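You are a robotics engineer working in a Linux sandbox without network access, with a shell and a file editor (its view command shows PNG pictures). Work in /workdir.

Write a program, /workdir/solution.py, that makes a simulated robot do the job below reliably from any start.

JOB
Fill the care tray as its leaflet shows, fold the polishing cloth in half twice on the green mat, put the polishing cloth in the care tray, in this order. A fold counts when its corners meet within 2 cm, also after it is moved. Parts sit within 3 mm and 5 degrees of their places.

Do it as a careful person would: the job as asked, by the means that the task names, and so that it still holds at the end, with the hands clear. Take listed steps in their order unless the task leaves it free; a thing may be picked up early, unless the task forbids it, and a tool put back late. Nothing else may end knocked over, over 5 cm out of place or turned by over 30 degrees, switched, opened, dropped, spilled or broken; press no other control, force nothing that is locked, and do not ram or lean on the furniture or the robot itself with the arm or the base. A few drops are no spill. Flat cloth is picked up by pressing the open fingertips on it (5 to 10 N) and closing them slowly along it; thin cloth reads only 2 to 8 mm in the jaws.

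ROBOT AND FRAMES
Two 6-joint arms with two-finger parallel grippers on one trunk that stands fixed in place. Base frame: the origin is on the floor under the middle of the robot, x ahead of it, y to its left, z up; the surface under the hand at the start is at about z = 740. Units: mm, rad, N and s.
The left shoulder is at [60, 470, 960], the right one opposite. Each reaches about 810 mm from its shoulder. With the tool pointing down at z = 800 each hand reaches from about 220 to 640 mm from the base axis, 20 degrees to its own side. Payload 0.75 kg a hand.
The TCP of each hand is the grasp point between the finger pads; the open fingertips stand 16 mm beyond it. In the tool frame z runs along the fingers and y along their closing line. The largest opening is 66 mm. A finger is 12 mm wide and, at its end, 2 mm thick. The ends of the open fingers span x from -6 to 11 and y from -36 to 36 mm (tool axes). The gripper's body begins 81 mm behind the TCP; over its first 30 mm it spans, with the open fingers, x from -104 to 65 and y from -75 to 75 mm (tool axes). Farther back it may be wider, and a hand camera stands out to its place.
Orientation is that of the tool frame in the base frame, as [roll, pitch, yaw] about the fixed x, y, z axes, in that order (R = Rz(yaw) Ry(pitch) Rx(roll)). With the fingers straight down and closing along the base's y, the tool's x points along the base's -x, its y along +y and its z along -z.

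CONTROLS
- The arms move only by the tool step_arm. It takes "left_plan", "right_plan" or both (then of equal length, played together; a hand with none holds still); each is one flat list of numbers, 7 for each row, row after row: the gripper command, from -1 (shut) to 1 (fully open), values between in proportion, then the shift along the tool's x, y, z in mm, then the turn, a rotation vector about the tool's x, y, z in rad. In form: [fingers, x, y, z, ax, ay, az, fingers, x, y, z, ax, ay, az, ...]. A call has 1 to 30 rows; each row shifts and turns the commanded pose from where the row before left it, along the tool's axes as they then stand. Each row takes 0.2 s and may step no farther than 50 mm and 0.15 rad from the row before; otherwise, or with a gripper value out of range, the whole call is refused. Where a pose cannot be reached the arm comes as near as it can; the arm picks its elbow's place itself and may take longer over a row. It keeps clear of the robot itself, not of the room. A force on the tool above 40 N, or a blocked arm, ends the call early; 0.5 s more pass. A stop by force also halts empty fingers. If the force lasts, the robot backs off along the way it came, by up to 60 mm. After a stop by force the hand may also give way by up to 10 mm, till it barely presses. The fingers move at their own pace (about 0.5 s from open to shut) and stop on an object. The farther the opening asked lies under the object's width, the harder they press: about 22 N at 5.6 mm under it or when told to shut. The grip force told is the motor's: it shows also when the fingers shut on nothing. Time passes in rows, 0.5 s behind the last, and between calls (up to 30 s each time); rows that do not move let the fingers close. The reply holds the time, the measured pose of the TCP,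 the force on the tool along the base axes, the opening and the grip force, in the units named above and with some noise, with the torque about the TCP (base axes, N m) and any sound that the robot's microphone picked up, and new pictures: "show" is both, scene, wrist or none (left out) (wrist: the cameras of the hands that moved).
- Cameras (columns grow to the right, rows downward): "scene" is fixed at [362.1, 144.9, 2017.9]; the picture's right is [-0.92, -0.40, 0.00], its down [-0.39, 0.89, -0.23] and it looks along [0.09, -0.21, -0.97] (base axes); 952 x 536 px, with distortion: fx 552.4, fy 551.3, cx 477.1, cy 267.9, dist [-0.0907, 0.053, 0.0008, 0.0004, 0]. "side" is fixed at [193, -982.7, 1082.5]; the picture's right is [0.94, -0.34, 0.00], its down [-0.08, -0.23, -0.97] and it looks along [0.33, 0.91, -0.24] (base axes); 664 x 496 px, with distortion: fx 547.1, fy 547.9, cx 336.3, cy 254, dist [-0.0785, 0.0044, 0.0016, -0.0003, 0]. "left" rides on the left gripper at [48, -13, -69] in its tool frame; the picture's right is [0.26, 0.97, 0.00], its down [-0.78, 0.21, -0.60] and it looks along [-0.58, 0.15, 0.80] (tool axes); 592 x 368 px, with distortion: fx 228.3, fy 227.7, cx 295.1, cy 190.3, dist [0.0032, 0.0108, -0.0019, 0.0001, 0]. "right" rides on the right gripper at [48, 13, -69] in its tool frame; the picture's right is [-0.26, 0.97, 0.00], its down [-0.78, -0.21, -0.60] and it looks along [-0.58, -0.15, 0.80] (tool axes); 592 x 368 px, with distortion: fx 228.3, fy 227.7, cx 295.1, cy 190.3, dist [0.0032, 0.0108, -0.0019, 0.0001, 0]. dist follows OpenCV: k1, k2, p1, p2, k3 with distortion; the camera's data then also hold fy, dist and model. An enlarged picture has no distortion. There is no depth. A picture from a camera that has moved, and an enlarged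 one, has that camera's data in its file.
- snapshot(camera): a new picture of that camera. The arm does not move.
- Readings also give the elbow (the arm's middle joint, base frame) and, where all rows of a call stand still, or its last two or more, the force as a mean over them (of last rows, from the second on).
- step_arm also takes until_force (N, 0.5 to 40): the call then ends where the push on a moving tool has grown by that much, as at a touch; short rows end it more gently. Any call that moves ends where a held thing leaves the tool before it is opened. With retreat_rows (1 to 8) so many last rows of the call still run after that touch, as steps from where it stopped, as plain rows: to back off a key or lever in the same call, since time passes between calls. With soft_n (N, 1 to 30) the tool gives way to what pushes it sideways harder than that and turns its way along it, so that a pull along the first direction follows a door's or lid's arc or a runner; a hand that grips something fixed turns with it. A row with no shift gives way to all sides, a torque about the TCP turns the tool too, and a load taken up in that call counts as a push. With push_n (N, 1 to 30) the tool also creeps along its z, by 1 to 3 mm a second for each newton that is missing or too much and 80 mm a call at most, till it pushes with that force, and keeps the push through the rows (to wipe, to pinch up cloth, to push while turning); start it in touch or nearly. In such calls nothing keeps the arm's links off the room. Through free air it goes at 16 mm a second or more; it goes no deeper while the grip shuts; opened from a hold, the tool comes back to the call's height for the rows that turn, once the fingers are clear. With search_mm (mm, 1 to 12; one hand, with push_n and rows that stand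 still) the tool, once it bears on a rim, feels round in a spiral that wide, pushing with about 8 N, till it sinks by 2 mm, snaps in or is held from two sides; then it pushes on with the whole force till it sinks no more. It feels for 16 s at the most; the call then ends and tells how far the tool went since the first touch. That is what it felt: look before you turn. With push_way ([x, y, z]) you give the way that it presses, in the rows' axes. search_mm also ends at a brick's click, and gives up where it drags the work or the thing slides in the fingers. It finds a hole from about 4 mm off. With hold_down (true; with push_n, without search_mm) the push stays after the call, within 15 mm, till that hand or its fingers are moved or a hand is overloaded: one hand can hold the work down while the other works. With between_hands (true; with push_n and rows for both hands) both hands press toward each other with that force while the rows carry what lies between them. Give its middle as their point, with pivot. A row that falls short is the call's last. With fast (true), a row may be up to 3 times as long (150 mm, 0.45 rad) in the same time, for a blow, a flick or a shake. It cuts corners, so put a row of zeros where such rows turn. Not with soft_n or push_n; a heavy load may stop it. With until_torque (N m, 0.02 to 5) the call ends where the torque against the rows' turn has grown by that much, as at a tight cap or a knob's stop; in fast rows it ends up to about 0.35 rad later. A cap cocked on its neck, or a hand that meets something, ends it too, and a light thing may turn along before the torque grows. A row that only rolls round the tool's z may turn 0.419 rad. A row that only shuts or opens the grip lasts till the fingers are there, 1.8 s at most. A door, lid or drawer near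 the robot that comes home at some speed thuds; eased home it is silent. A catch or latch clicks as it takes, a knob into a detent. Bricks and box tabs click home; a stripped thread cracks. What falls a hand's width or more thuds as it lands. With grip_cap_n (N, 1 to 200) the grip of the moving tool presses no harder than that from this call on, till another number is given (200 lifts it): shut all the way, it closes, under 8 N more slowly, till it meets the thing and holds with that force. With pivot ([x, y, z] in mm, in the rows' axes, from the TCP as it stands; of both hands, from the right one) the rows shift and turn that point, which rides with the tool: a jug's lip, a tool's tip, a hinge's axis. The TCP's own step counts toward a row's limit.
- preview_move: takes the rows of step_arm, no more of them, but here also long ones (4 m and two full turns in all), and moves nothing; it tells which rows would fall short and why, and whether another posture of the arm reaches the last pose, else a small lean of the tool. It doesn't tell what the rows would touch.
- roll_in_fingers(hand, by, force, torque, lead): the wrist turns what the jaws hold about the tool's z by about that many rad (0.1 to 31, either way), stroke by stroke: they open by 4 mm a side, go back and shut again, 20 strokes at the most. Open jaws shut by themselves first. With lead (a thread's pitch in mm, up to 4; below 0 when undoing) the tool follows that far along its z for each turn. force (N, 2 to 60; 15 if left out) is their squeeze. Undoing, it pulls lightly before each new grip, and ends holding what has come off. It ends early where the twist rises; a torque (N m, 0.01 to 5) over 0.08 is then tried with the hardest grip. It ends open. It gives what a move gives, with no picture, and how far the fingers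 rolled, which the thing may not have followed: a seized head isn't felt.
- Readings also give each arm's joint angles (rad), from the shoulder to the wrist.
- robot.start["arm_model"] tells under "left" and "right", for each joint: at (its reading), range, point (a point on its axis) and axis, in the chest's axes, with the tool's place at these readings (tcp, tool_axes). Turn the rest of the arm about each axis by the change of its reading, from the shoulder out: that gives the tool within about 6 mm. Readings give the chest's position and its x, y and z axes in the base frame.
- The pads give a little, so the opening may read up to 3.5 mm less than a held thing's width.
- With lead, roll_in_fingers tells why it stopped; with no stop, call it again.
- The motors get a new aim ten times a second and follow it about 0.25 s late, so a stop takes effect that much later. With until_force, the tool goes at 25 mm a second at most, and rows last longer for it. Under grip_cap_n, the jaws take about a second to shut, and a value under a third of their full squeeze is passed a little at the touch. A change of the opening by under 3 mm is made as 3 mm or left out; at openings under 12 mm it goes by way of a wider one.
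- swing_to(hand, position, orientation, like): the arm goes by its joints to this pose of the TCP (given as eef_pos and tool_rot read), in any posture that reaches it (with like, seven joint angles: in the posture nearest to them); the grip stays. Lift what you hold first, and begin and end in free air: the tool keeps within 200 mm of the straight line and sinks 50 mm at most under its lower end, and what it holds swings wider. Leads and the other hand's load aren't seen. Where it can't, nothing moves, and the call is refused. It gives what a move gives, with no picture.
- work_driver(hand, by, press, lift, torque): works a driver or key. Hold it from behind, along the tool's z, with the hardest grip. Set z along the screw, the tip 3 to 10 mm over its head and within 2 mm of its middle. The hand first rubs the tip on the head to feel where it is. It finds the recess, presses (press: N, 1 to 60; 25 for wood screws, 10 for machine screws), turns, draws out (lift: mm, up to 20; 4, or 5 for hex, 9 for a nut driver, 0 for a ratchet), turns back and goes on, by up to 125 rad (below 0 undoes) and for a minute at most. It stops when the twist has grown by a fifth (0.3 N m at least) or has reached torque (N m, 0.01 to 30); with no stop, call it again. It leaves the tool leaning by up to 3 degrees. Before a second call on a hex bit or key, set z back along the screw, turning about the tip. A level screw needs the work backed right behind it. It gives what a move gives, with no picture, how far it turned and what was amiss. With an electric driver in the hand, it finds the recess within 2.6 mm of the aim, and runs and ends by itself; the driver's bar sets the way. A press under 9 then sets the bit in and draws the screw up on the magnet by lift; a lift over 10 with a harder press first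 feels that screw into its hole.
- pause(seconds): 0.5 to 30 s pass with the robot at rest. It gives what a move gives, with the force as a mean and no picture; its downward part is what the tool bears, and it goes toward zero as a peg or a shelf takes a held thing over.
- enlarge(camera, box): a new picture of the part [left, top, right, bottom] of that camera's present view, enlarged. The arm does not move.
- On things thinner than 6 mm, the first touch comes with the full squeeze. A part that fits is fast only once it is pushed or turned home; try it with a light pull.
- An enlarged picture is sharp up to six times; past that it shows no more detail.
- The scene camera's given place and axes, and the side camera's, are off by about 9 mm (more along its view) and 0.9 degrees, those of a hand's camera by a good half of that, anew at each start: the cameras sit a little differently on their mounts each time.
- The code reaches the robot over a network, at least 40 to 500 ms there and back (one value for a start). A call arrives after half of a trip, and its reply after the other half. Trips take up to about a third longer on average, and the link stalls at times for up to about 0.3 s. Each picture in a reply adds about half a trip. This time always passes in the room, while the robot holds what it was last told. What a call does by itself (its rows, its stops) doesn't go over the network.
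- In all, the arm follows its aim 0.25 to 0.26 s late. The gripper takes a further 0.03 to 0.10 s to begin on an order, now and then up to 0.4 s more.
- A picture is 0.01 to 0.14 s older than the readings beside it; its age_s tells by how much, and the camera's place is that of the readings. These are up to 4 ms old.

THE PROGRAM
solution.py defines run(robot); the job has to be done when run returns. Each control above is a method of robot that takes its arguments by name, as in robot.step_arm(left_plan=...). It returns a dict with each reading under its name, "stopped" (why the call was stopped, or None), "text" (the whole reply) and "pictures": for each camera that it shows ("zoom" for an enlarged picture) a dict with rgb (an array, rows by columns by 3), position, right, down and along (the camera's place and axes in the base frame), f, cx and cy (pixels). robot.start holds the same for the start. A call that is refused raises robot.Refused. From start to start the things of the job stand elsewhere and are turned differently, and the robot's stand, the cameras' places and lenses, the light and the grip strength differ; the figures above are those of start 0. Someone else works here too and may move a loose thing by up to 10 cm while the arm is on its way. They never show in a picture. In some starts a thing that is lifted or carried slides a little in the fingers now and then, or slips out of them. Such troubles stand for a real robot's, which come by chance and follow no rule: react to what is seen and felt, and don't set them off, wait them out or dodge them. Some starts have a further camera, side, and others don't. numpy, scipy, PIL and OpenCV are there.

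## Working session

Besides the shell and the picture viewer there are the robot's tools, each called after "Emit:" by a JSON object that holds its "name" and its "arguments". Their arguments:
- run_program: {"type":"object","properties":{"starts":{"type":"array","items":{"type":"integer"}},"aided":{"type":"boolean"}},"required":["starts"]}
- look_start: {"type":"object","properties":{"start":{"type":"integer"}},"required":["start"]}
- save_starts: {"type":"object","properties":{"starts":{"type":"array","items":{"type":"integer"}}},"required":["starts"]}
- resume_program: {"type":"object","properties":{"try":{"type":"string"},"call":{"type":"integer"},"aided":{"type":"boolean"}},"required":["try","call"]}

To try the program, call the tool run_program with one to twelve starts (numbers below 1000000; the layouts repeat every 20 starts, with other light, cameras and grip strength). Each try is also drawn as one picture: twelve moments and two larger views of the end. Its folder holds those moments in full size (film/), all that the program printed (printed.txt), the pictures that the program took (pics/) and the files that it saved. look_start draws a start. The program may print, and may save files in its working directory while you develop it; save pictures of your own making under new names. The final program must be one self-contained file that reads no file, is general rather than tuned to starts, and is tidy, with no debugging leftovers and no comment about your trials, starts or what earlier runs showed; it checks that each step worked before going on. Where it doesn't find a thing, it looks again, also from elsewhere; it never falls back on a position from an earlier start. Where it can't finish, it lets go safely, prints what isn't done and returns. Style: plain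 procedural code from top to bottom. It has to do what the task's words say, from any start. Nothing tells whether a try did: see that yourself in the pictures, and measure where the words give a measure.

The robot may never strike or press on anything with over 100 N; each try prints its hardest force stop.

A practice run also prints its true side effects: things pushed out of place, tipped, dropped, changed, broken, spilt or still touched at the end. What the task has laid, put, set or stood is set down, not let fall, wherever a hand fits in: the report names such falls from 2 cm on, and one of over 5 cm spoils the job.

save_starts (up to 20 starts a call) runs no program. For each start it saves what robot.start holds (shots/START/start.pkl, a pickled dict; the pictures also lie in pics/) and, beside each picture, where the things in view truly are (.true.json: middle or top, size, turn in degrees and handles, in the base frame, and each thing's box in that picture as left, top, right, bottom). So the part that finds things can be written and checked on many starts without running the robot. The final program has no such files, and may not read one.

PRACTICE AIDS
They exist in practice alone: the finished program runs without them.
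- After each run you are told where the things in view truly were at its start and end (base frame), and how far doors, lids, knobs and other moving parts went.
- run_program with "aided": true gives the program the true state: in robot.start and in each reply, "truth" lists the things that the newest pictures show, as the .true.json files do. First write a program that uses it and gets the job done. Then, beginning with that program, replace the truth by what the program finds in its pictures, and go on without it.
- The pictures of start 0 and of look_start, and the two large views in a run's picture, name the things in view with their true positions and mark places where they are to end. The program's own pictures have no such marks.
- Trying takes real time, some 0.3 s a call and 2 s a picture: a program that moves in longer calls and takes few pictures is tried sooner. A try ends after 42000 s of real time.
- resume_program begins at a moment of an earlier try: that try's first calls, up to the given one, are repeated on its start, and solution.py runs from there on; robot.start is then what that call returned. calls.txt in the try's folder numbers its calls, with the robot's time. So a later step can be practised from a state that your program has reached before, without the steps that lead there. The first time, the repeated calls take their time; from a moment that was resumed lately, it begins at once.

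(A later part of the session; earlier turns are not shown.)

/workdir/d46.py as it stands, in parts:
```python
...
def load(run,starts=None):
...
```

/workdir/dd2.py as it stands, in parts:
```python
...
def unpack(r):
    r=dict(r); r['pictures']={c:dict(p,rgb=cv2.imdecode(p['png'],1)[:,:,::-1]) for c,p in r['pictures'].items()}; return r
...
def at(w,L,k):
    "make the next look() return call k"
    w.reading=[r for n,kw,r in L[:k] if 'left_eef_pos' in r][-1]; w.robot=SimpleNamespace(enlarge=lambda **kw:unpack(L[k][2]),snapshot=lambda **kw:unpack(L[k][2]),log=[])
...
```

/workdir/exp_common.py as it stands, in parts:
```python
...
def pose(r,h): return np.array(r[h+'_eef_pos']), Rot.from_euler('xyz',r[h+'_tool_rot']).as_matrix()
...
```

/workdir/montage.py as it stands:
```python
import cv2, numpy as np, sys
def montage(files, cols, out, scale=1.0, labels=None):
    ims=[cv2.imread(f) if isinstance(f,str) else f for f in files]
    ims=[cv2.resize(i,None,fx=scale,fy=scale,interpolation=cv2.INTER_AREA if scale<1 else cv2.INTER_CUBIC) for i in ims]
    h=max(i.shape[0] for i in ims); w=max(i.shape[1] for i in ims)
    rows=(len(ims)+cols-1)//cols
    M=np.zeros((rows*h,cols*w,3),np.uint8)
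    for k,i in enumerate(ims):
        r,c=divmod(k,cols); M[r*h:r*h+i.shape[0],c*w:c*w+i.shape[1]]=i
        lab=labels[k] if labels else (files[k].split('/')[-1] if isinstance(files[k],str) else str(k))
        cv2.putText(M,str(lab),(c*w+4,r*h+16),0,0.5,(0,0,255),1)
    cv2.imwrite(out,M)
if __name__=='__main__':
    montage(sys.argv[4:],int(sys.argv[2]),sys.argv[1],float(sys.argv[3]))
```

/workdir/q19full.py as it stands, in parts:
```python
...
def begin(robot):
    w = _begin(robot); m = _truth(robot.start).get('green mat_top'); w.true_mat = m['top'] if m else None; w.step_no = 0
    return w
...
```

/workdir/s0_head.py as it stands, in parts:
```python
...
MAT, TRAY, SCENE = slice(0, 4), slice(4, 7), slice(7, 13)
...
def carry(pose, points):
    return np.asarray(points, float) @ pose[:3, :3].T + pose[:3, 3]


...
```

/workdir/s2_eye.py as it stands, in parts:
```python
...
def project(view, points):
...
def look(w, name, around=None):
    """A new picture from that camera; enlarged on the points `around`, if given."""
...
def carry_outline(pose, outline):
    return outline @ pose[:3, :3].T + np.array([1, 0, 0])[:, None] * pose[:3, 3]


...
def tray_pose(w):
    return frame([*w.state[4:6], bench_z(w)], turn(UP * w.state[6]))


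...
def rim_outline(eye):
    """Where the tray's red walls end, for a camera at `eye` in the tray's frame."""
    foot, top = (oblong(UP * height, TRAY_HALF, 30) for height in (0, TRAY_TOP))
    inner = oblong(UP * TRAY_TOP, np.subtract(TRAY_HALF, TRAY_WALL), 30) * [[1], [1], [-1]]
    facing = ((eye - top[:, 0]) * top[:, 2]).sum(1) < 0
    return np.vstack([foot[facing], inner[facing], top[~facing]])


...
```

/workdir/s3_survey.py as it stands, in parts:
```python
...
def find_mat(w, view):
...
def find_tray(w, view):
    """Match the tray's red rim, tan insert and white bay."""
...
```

View /workdir/v/a.png

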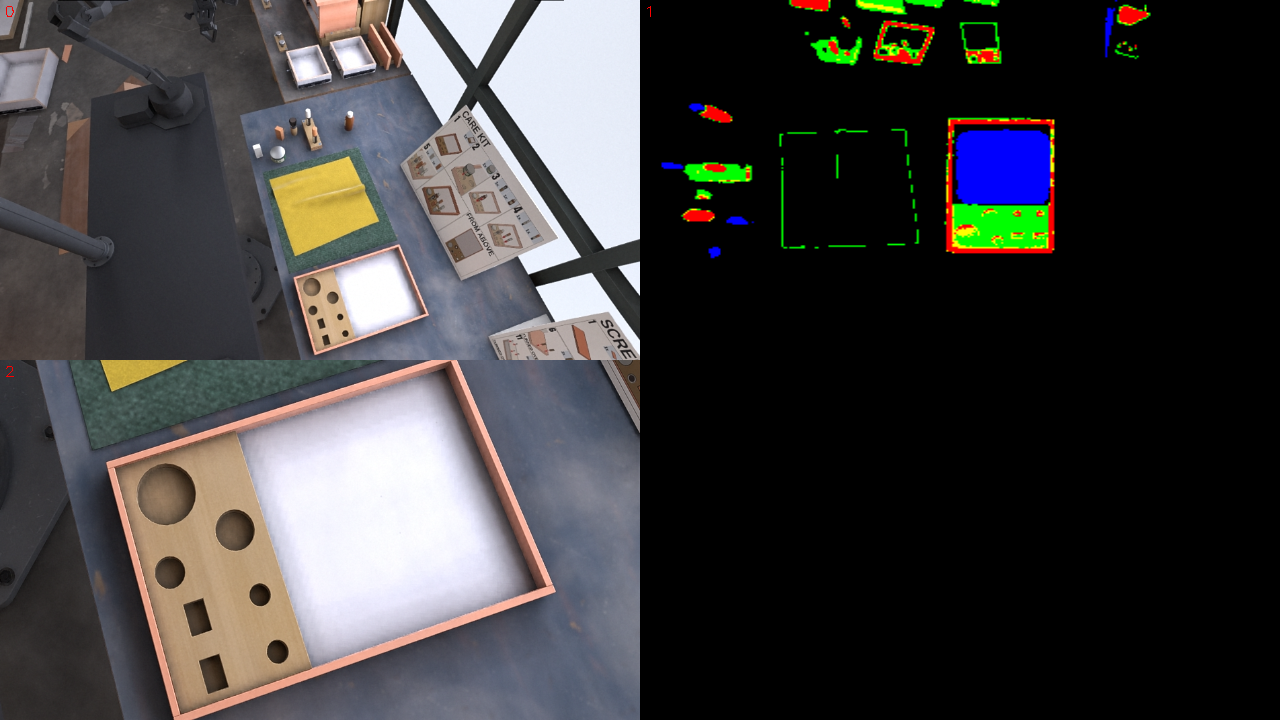

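```bash
cd /workdir && cat > d47.py <<'E'
import dd2
from dd2 import *
L=pickle.load(open('runs/090_start206/log.pkl','rb'))
w=begin(SimpleNamespace(start=unpack(L[0][2])))
at(w,L,2); v=look(w,'scene'); print(find_mat(w,v),w.state[:4],w.state[SCENE])
at(w,L,3); v=look(w,'scene'); at(w,L,4)
_e=dd2.landmark_edges; ims=[]
def le(w,view,kind,reach):
    r=_e(w,view,kind,reach); im=view.rgb[...,::-1].copy()
    out=carry_outline(tray_pose(w), rim_outline(carry(np.linalg.inv(tray_pose(w)), view.pose[:3, 3])))
    for p in project(view,out[:,0]): cv2.circle(im,tuple(int(x) for x in p),2,(255,0,0),-1)
    for p in r[1]: cv2.circle(im,tuple(int(x) for x in p),2,(0,255,0),-1)
    print(round(reach,1),len(r[0]),r[3],w.state[:7],w.state[SCENE]); ims.append(im); return r
dd2.landmark_edges=le
print(find_tray(w,v)); montage([ims[0],ims[-1]],1,'v/a.png')
E
python3 d47.py
```

```text
True [467.97 -26.55 740.39  -0.01] [ 0.   -0.3  -6.21  0.01 -0.    0.  ]
18.5 116 115 [ 467.97  -26.55  740.39   -0.01  462.   -332.      0.  ] [ 0.   -0.3  -6.21  0.01 -0.    0.  ]
11.1 117 116 [ 467.03  -23.42  740.61   -0.01  464.04 -330.43   -0.01] [-2.01 -1.99 -9.75  0.01 -0.    0.  ]
6.7 115 116 [ 467.72  -22.08  740.74   -0.01  464.49 -329.16   -0.01] [ -2.48  -3.32 -11.85   0.02  -0.    -0.  ]
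4.0 114 116 [ 468.38  -20.89  740.86   -0.01  464.87 -327.98   -0.01] [ -2.88  -4.54 -13.76   0.02  -0.01  -0.  ]
3 102 116 [ 468.6   -20.29  740.91   -0.01  464.82 -327.59   -0.01] [ -2.85  -4.96 -14.48   0.02  -0.01  -0.  ]
2 59 117 [ 467.21  -23.34  740.57   -0.01  463.35 -331.32   -0.01] [-1.32 -1.11 -9.06  0.01 -0.    0.  ]
False
```

View /workdir/v/a.png

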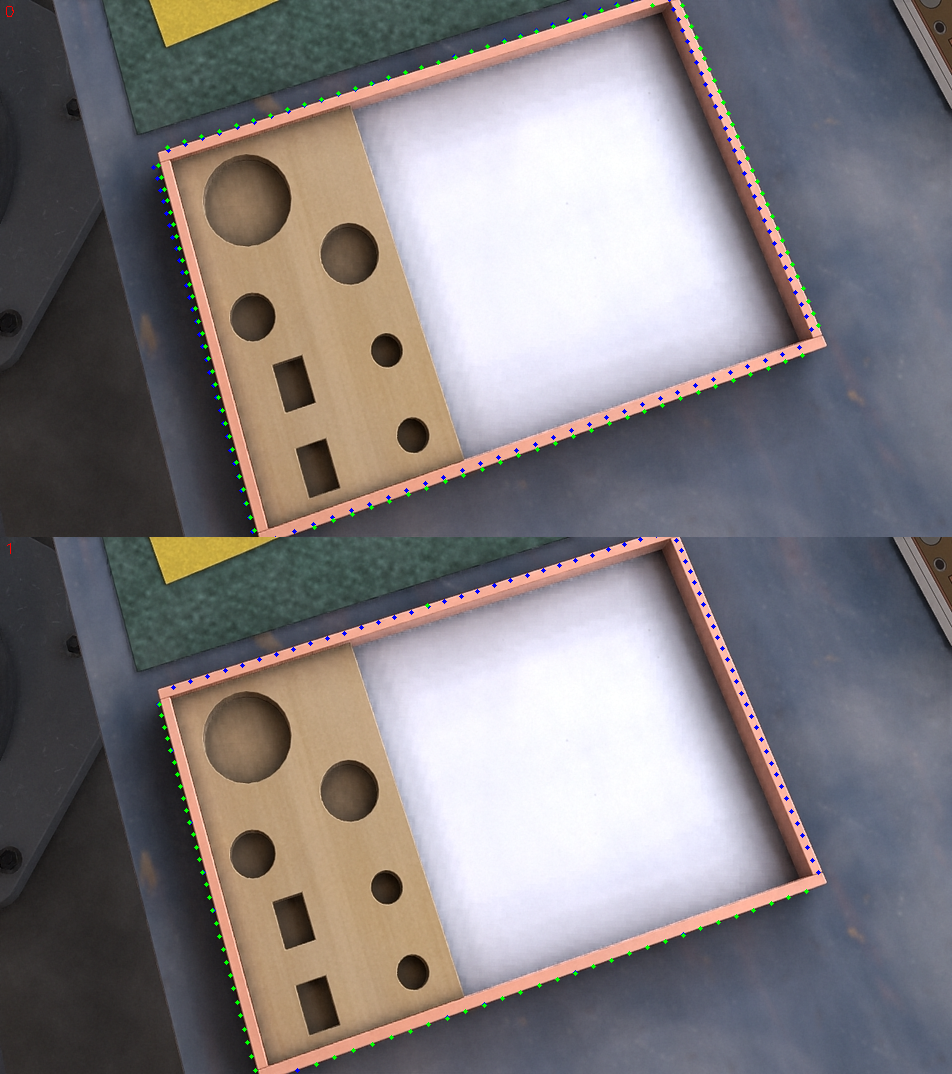

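```bash
cd /workdir && wc -l s[0-8]_*.py && cat s0_head.py s1_arm.py
```

```text
  147 s0_head.py
  219 s1_arm.py
  291 s2_eye.py
  150 s3_survey.py
  202 s4_parts_eye.py
  473 s5_parts.py
  361 s6_cloth.py
   42 s7_run.py
 1885 total
"""Fill the care tray, fold the polishing cloth twice and lay it in the tray.

Lengths are in mm. A pose is a 4 x 4 matrix in the base frame. A hand's pose is that of its
tip frame: the tool's axes, with the origin midway between the two fingertips.
"""
import re
from types import SimpleNamespace

import cv2
import numpy as np
from scipy import ndimage
from scipy.spatial import cKDTree
from scipy.spatial.transform import Rotation

HANDS = ("left", "right")
SIDE = {"left": 1, "right": -1}
UP = np.array([0.0, 0.0, 1.0])
ANY_TURN = np.radians(np.arange(0, 360, 15))

# The robot.
TIP = np.array([3.8, 0.0, 16.0])            # the tip frame's origin, from the TCP
OPEN = 66.0
TRUNK_FRONT = 190.0                         # a wrist has to stay ahead of this
HAND_BODY = [((-30, 30), (-75, 75), (-97, -108)), ((38, 66), (-32, 32), (-76, -100)), ((-110, -30), (-40, 40), (-112, -123))]
MOVING_JOINTS = [0, 1, 3, 4, 5, 6]
FRICTION = np.radians([0.14, 0.05, 0.42, 0.18, 0.22, 0.18])     # how far a joint trails its aim,
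LOAD_FRICTION = np.radians([0.0, 0.48, 0.0, 0.0, 0.0, 0.0])     # how much more for a lever of 300 mm,
DROOP = np.radians([0.0, 0.62, 0.53, 0.4, 0.4, 0.0])            # and its sag for that lever

# The bench. Heights count from the bench top, places in the tray from the tray's middle.
BENCH_Z = 740.0
MAT_HALF, MAT_TOP, CLOTH_TOP = (175.0, 180.0), 2.0, 3.6
TRAY_HALF, TRAY_TOP, TRAY_FLOOR, TRAY_WALL = (165.0, 106.0), 30.0, 4.0, 6.0
INSERT_TOP, INSERT_END, HOLE_DEPTH = 22.0, -48.0, 16.0
BAY_MIDDLE = (56.0, 0.0)
CLEARANCE = 0.7
CLOTH_SIZE = 288.0
PINCH_INSET = 22.0                          # how far inside its side edges the flat cloth is pinched
PINCH_OPENINGS = (38.5, 41.0, 46.0)
LAYER = 0.7                                 # the thickness of a layer of cloth under a fingertip
SCOOP_DEPTH, SCOOP_OPENING = 38.0, 52.0     # how far inside its edge the cloth is pinned for a scoop, and the opening for that
NEAREST_CREASE = 322.0                      # the first crease lies at least that far ahead of the robot
FIRST_FOLD = [(10, 155, 0, 0), (0, 125, 10, 0), (-60, 75, 26, 0), (-110, 30, 32, 0), (-145, 12, 32, 0), (-145, 12, 32, 4), (-150, 130, 0, -10)]

# The parts, in the leaflet's order. Round ones are stacks of (colour, from height, to height,
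# lower radius, upper radius); the sticks are boxes. "hole" is the place shown on the leaflet,
# "width" what goes into that hole, and "grips" the heights at which the fingertips may hold.
PARTS = {
    "polish tin": dict(hole=(-121, 66), width=50, height=36, grips=(31,), stack=[
        ("green", 0, 26, 25, 25), ("grey", 26, 35, 25.5, 25.5), ("white", 35, 35.1, 25.5, 25.5)]),
    "wax brush": dict(hole=(-136, 4), width=24, height=82, grips=(34, 50), stack=[
        ("wood", 0, 30, 10.8, 12), ("wood", 30, 44, 12, 11), ("grey", 44, 56, 11, 11),
        ("black", 56, 76, 10, 13.3), ("black", 76, 82, 13.3, 10.5)]),
    "oil bottle": dict(hole=(-73, 20), width=32, height=88.4, grips=(42, 54), stack=[
        ("amber", 0, 3, 14.5, 16), ("amber", 3, 60, 16, 16), ("amber", 60, 72, 16, 9.5),
        ("white", 72, 87.4, 9.7, 9.7), ("white", 87.4, 88.4, 9.7, 8.7)]),
    "beech pen": dict(hole=(-69, -35), width=16, height=96, grips=(48, 74), stack=[
        ("labelled", 0, 62, 8, 8), ("beech", 62, 94.5, 8.5, 8.5), ("beech", 94.5, 96, 8.5, 7.6)]),
    "white pen": dict(hole=(-69, -80), width=16, height=96, grips=(48, 74), stack=[
        ("labelled", 0, 62, 8, 8), ("white", 62, 94.5, 8.5, 8.5), ("white", 94.5, 96, 8.5, 7.6)]),
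    "beech stick": dict(hole=(-124, -36), box=(8, 12), width=24, height=60, grips=(40, 51), colour="beech"),
    "white stick": dict(hole=(-124, -80), box=(8, 12), width=24, height=60, grips=(40, 51), colour="white"),
}
STAND = dict(box=(20, 60), height=22, colour="wood")

# Colours as (brightness, red over green, blue over green) in logs, against the mat, and their spread.
COLOURS = {
    "white": ((0.38, 0.24, 0.07), (0.2, 0.05, 0.06)), "beech": ((0.16, 0.56, -0.19), (0.26, 0.085, 0.08)),
    "amber": ((-0.25, 0.64, -0.25), (0.2, 0.11, 0.18)), "wood": ((0.1, 0.4, -0.17), (0.26, 0.045, 0.06)),
    "black": ((-0.36, 0.32, 0.05), (0.25, 0.05, 0.06)), "green": ((-0.28, -0.11, -0.05), (0.18, 0.1, 0.07)),
}

# Where the unknowns lie in the vector that the pictures refine.
MAT, TRAY, SCENE = slice(0, 4), slice(4, 7), slice(7, 13)
ARM = {"left": slice(13, 37), "right": slice(37, 61)}
UNKNOWNS = 61
SLACK_SPREAD = np.r_[[0.5] * 3, np.radians([0.12] * 3)]


class Stuck(Exception):
    """The job cannot go on."""


class Setback(Exception):
    """A step did not work: lift the hands, look again and repeat it."""


# ---------------------------------------------------------------- geometry

def turn(vector):
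    return cv2.Rodrigues(np.asarray(vector, float))[0]


def turn_of(matrix):
    return Rotation.from_matrix(matrix).as_rotvec()


def frame(place, axes=None):
    pose = np.eye(4)
    pose[:3, 3] = place
    if axes is not None:
        pose[:3, :3] = axes
    return pose


def carry(pose, points):
    return np.asarray(points, float) @ pose[:3, :3].T + pose[:3, 3]


def shifted(pose, shift):
    return frame(pose[:3, 3] + shift, pose[:3, :3])


def nudged(pose, twist):
    return frame(pose[:3, 3] + twist[:3], turn(twist[3:]) @ pose[:3, :3])


def difference(pose, start):
    return np.r_[pose[:3, 3] - start[:3, 3], turn_of(pose[:3, :3] @ start[:3, :3].T)]


def heading(angle):
    return np.array([np.cos(angle), np.sin(angle), 0.0])


def bearing(vector):
    return np.arctan2(vector[1], vector[0])


def wrap(angle, period=2 * np.pi):
    return (angle + period / 2) % period - period / 2


def unit(vectors):
    return vectors / (np.linalg.norm(vectors, axis=-1, keepdims=True) + 1e-12)


def squared_up(matrix):
    u, _, v = np.linalg.svd(matrix)
    return u @ v


def hand_axes(yaw, lean=0.0, side_lean=0.0):
    """Fingers down, the camera looking toward yaw; a lean swings the fingertips that way."""
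    return turn(UP * yaw) @ turn([side_lean, 0, 0]) @ turn([0, -lean, 0]) @ np.diag([-1.0, 1.0, -1.0])


# ---------------------------------------------------------------- the arms

def make_arm(start, hand):
    model = start["arm_model"][hand]
    chest = frame(start["chest position"], squared_up(np.array(start["chest axes"]).T))
    tool = chest @ frame(model["tcp"], squared_up(np.array(model["tool_axes"]).T))
    points = carry(chest, model["point"])[MOVING_JOINTS]
    return SimpleNamespace(
        at=np.array(model["at"])[MOVING_JOINTS], limits=np.array(model["range"])[MOVING_JOINTS],
        points=points, axes=unit(np.array(model["axis"])[MOVING_JOINTS] @ chest[:3, :3].T),
        tip=tool @ frame(TIP), shoulder=points[1], lead=np.zeros(6), gap=OPEN, lens=None, last_look=None,
        holds=None, held=None, load=0.0, trail=[], barred=[])


def chain(arm, joints):
    """The tip's pose at these joint angles, with each joint's point and axis."""
    pose, points, axes = np.eye(4), [], []
    for point, axis, angle in zip(arm.points, arm.axes, joints - arm.at):
        points.append(carry(pose, point))
        axes.append(pose[:3, :3] @ axis)
        rotation = turn(axis * angle)
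        pose = pose @ frame(point - rotation @ point, rotation)
    return pose @ arm.tip, np.array(points), np.array(axes)


def joint_twists(pose, points, axes):
    return np.vstack([np.cross(axes, pose[:3, 3] - points).T, axes.T])


def levers(pose, points, axes):
    """The lever of the weight about each joint, in units of 300 mm."""
    weights = np.array([points[4]] * 3 + [pose[:3, 3]] * 3)
    return (np.cross(weights - points, -UP) * axes).sum(1) / 300


def solve_joints(arm, goal, joints, true_pose=None):
    scale = np.array([1, 1, 1, 200, 200, 200.0])
    for _ in range(25):
        pose, points, axes = chain(arm, joints)
        error = difference(goal, true_pose(joints) if true_pose else pose) * scale
        if np.abs(error).max() < 0.01:
            break
        twists = joint_twists(pose, points, axes) * scale[:, None]
        step = np.linalg.solve(twists.T @ twists + 25 * np.eye(6), twists.T @ error)
        joints = joints + step * min(1, 0.4 / np.abs(step).max())
    return joints


def read_pose(w, hand):
    axes = Rotation.from_euler("xyz", w.reading[hand + "_tool_rot"]).as_matrix()
    return frame(w.reading[hand + "_eef_pos"], axes) @ frame(TIP)


def read_joints(w, hand):
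    return solve_joints(w.arms[hand], read_pose(w, hand), np.array(w.reading[hand + "_joint angles"])[MOVING_JOINTS])


def true_pose(w, hand, joints=None):
    """Where the tip really is at these readings, by the errors that the pictures have shown."""
    arm, errors = w.arms[hand], w.state[ARM[hand]]
    joints = read_joints(w, hand) if joints is None else joints
    bend = np.r_[0, errors[6:8], 0, errors[8], 0] * levers(*chain(arm, joints))
    pose = shifted(chain(arm, joints + errors[:6] + bend)[0], errors[9:12])
    return nudged(pose @ nudged(np.eye(4), errors[12:18]), errors[18:24])


def error_twists(w, hand, joints):
    """How the tip's true pose changes with each of that arm's errors."""
    pose, points, axes = chain(w.arms[hand], joints)
    twists = joint_twists(pose, points, axes)
    bends = (twists * levers(pose, points, axes))[:, [1, 2, 4]]
    return np.hstack([twists, bends, np.eye(6)[:, :3], np.kron(np.eye(2), pose[:3, :3]), np.eye(6)])


def reach_to_spare(w, hand, pose, twisted=False):
    """How far the arm is from being stretched out at this pose; -1 if its wrist could not take it.

    The forearm may roll by more than a right angle only if `twisted` allows it."""
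    arm = w.arms[hand]
    if any(np.linalg.norm(difference(pose, barred) * [1, 1, 0, 250, 250, 250]) < 60 for barred in arm.barred):
        return -1
    upper, fore, tool = np.linalg.norm(np.diff(np.vstack([arm.points[[1, 2, 4]], arm.tip[:3, 3]]), axis=0), axis=1)
    to_wrist = pose[:3, 3] - tool * pose[:3, 2] - arm.shoulder
    span, out = np.linalg.norm(to_wrist), heading(bearing(to_wrist))
    if not 190 < span < upper + fore or to_wrist @ out < 150 or to_wrist[0] + arm.shoulder[0] < TRUNK_FRONT:
        return -1
    slope = np.arcsin(to_wrist[2] / span) - np.arccos((span ** 2 + fore ** 2 - upper ** 2) / (2 * span * fore))
    forearm = out * np.cos(slope) + UP * np.sin(slope)
    hinge, bend = unit(np.cross(forearm, pose[:3, 2])), np.arccos(forearm @ pose[:3, 2])
    least_bend, least_hinge = (0.2, -0.9) if twisted else (0.3, 0)
    fits = least_bend < bend < 1.9 and hinge @ np.cross(UP, out) > least_hinge and hinge @ pose[:3, 1] > -0.88
    return upper + fore - span if fits else -1


def within_reach(w, hand, pose):
    return reach_to_spare(w, hand, pose) > 12


def call(w, control, **arguments):
    reply = getattr(w.robot, control)(**arguments)
    if "left_eef_pos" in reply:
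        w.reading = reply
    return reply


def aim_of(arm, joints, lead):
    """The TCP pose to ask for so that the soft joints come to rest at these angles."""
    return chain(arm, joints + lead - DROOP * levers(*chain(arm, joints)))[0] @ frame(-TIP)


def friction(arm, joints):
    return FRICTION + LOAD_FRICTION * np.abs(levers(*chain(arm, joints)))


def joints_for(w, hand, pose, near):
    return solve_joints(w.arms[hand], pose, near, lambda angles: true_pose(w, hand, angles))


def plan_rows(w, hand, poses, gaps, presses):
    """Rows that lead the tip through these true poses; for each, the joints' aim and their run one way.

    In free air each joint is aimed ahead by its friction. A pressing hand would only skid from that."""
    arm, joints, rows, states = w.arms[hand], read_joints(w, hand), [], []
    lead, run = arm.lead, np.zeros(6)
    aim = aim_of(arm, joints, lead)
    for pose, gap in zip(poses, gaps):
        following = joints_for(w, hand, pose, joints)
        change, band = following - joints, friction(arm, following)
        lead = lead if presses else np.clip(lead + 3 * change, -band, band)
        run = np.where(run * change < 0, change, run + change)
        step = np.linalg.inv(aim) @ aim_of(arm, following, lead)
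        shift, rotation = step[:3, 3], turn_of(step[:3, :3])
        share = min(1, 49 / (np.linalg.norm(shift) + 1e-9), 0.148 / (np.linalg.norm(rotation) + 1e-9))
        rows += [float(value) for value in (2 * gap / OPEN - 1, *(shift * share), *(rotation * share))]
        aim, joints = aim @ frame(shift * share, turn(rotation * share)), following
        states.append((joints + lead, run, float(gap)))
    return rows, states


def note_lead(w, hand, aimed, run):
    """A joint that has been running trails its aim by its friction; one that stuck, by what is read."""
    joints = read_joints(w, hand)
    band = friction(w.arms[hand], joints)
    stuck = np.clip(aimed - joints, -1.5 * band, 1.5 * band)
    w.arms[hand].lead = np.where(np.abs(run) > 0.7 * band + np.radians(0.3), np.sign(run) * band, stuck)


def check_grip(w, hand):
    arm = w.arms[hand]
    if w.reading[hand + "_finger_gap"] < 0.4 * arm.load:
        name, arm.holds, arm.load = arm.holds, None, 0.0
        if name:
            w.parts[name] = frame([*(true_pose(w, hand) @ arm.held)[:2, 3], bench_z(w)])
        raise Setback(f"the {name or 'cloth'} slipped out of the {hand} hand")


def play(w, tracks, gaps=None, **options):
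    """Move through the poses of each hand's track, one a row. Returns whether a touch ended the move.

    A call that presses begins with a few still rows, in which the push builds up."""
    count, done, presses = len(next(iter(tracks.values()))), 0, "push_n" in options
    gaps = {hand: np.broadcast_to((gaps or {}).get(hand, w.arms[hand].gap), count) for hand in tracks}
    while done < count:
        size = count - done if count - done <= 30 else min(30, (count - done + 1) // 2)
        rows = ([done] * 4 * presses + list(range(done, done + size)))[:30]
        plans = {hand: plan_rows(w, hand, [tracks[hand][k] for k in rows], gaps[hand][rows], presses) for hand in tracks}
        reply = call(w, "step_arm", show="none", **{hand + "_plan": plans[hand][0] for hand in plans}, **options)
        stopped, short = reply["stopped"], re.search(r"out of reach.*?row (\d+)", reply["text"])
        row = re.search(r"row (\d+)", stopped or "") or short
        if short: note('   !! short', len(w.robot.log), reply['text'][short.start():][:140])
        last = int(np.clip(int(row[1]) if row else len(rows), 1, len(rows))) - 1
        for hand, (_, states) in plans.items():
            aimed, run, w.arms[hand].gap = states[last]
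            w.arms[hand].trail += tracks[hand][done:rows[last] + 1]
            note_lead(w, hand, aimed, run)
        for hand in tracks:
            check_grip(w, hand)
        if stopped and "left the tool" not in stopped and not presses:
            if "until_force" in options:
                return True
            raise Setback(stopped)
        done = rows[last] + 1
        for hand in tracks if short and done == count else ():
            if np.linalg.norm((true_pose(w, hand) - tracks[hand][-1])[:3, 3]) > 15:
                w.arms[hand].barred.append(tracks[hand][-1])
                raise Setback(f"a pose was out of the {hand} hand's reach")
    return False


def glide(w, paths, stride=30.0, gaps=None, **options):
    """Go along straight pieces through each hand's list of poses, easing in and out."""
    paths = {hand: [true_pose(w, hand)] + list(poses) for hand, poses in paths.items()}
    steps = {hand: [difference(b, a) for a, b in zip(poses, poses[1:])] for hand, poses in paths.items()}
    lengths = np.max([[max(np.linalg.norm(step[:3]) / stride, np.linalg.norm(step[3:]) / 0.1, 1e-6) for step in own]
                      for own in steps.values()], axis=0)
    marks = np.r_[0, np.cumsum(lengths)]
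    pace = np.ones(int(np.ceil(marks[-1])) + (2 if marks[-1] > 1.5 else 0))
    pace[[0, -1]] = 0.4
    along = np.cumsum(pace) / pace.sum() * marks[-1]
    pieces = np.clip(np.searchsorted(marks, along) - 1, 0, len(lengths) - 1)
    tracks = {hand: [nudged(paths[hand][k], steps[hand][k] * (s - marks[k]) / lengths[k]) for k, s in zip(pieces, along)]
              for hand in paths}
    return play(w, tracks, gaps, **options)


def set_gap(w, gaps, **options):
    """Take each hand's fingers through its list of openings, one a row, while the arms stand still."""
    plans = {hand + "_plan": [float(value) for gap in series for value in (2 * gap / OPEN - 1, 0, 0, 0, 0, 0, 0)]
             for hand, series in gaps.items()}
    if call(w, "step_arm", show="none", **plans, **options)["stopped"]:
        call(w, "step_arm", show="none", **{name: plan[-7:] * 3 for name, plan in plans.items()})
    for hand, series in gaps.items():
        w.arms[hand].gap, w.arms[hand].load = float(series[-1]), 0.0


def park_pose(w, hand):
    return frame(w.arms[hand].shoulder + [200, 110 * SIDE[hand], 30], hand_axes(0.0))
```

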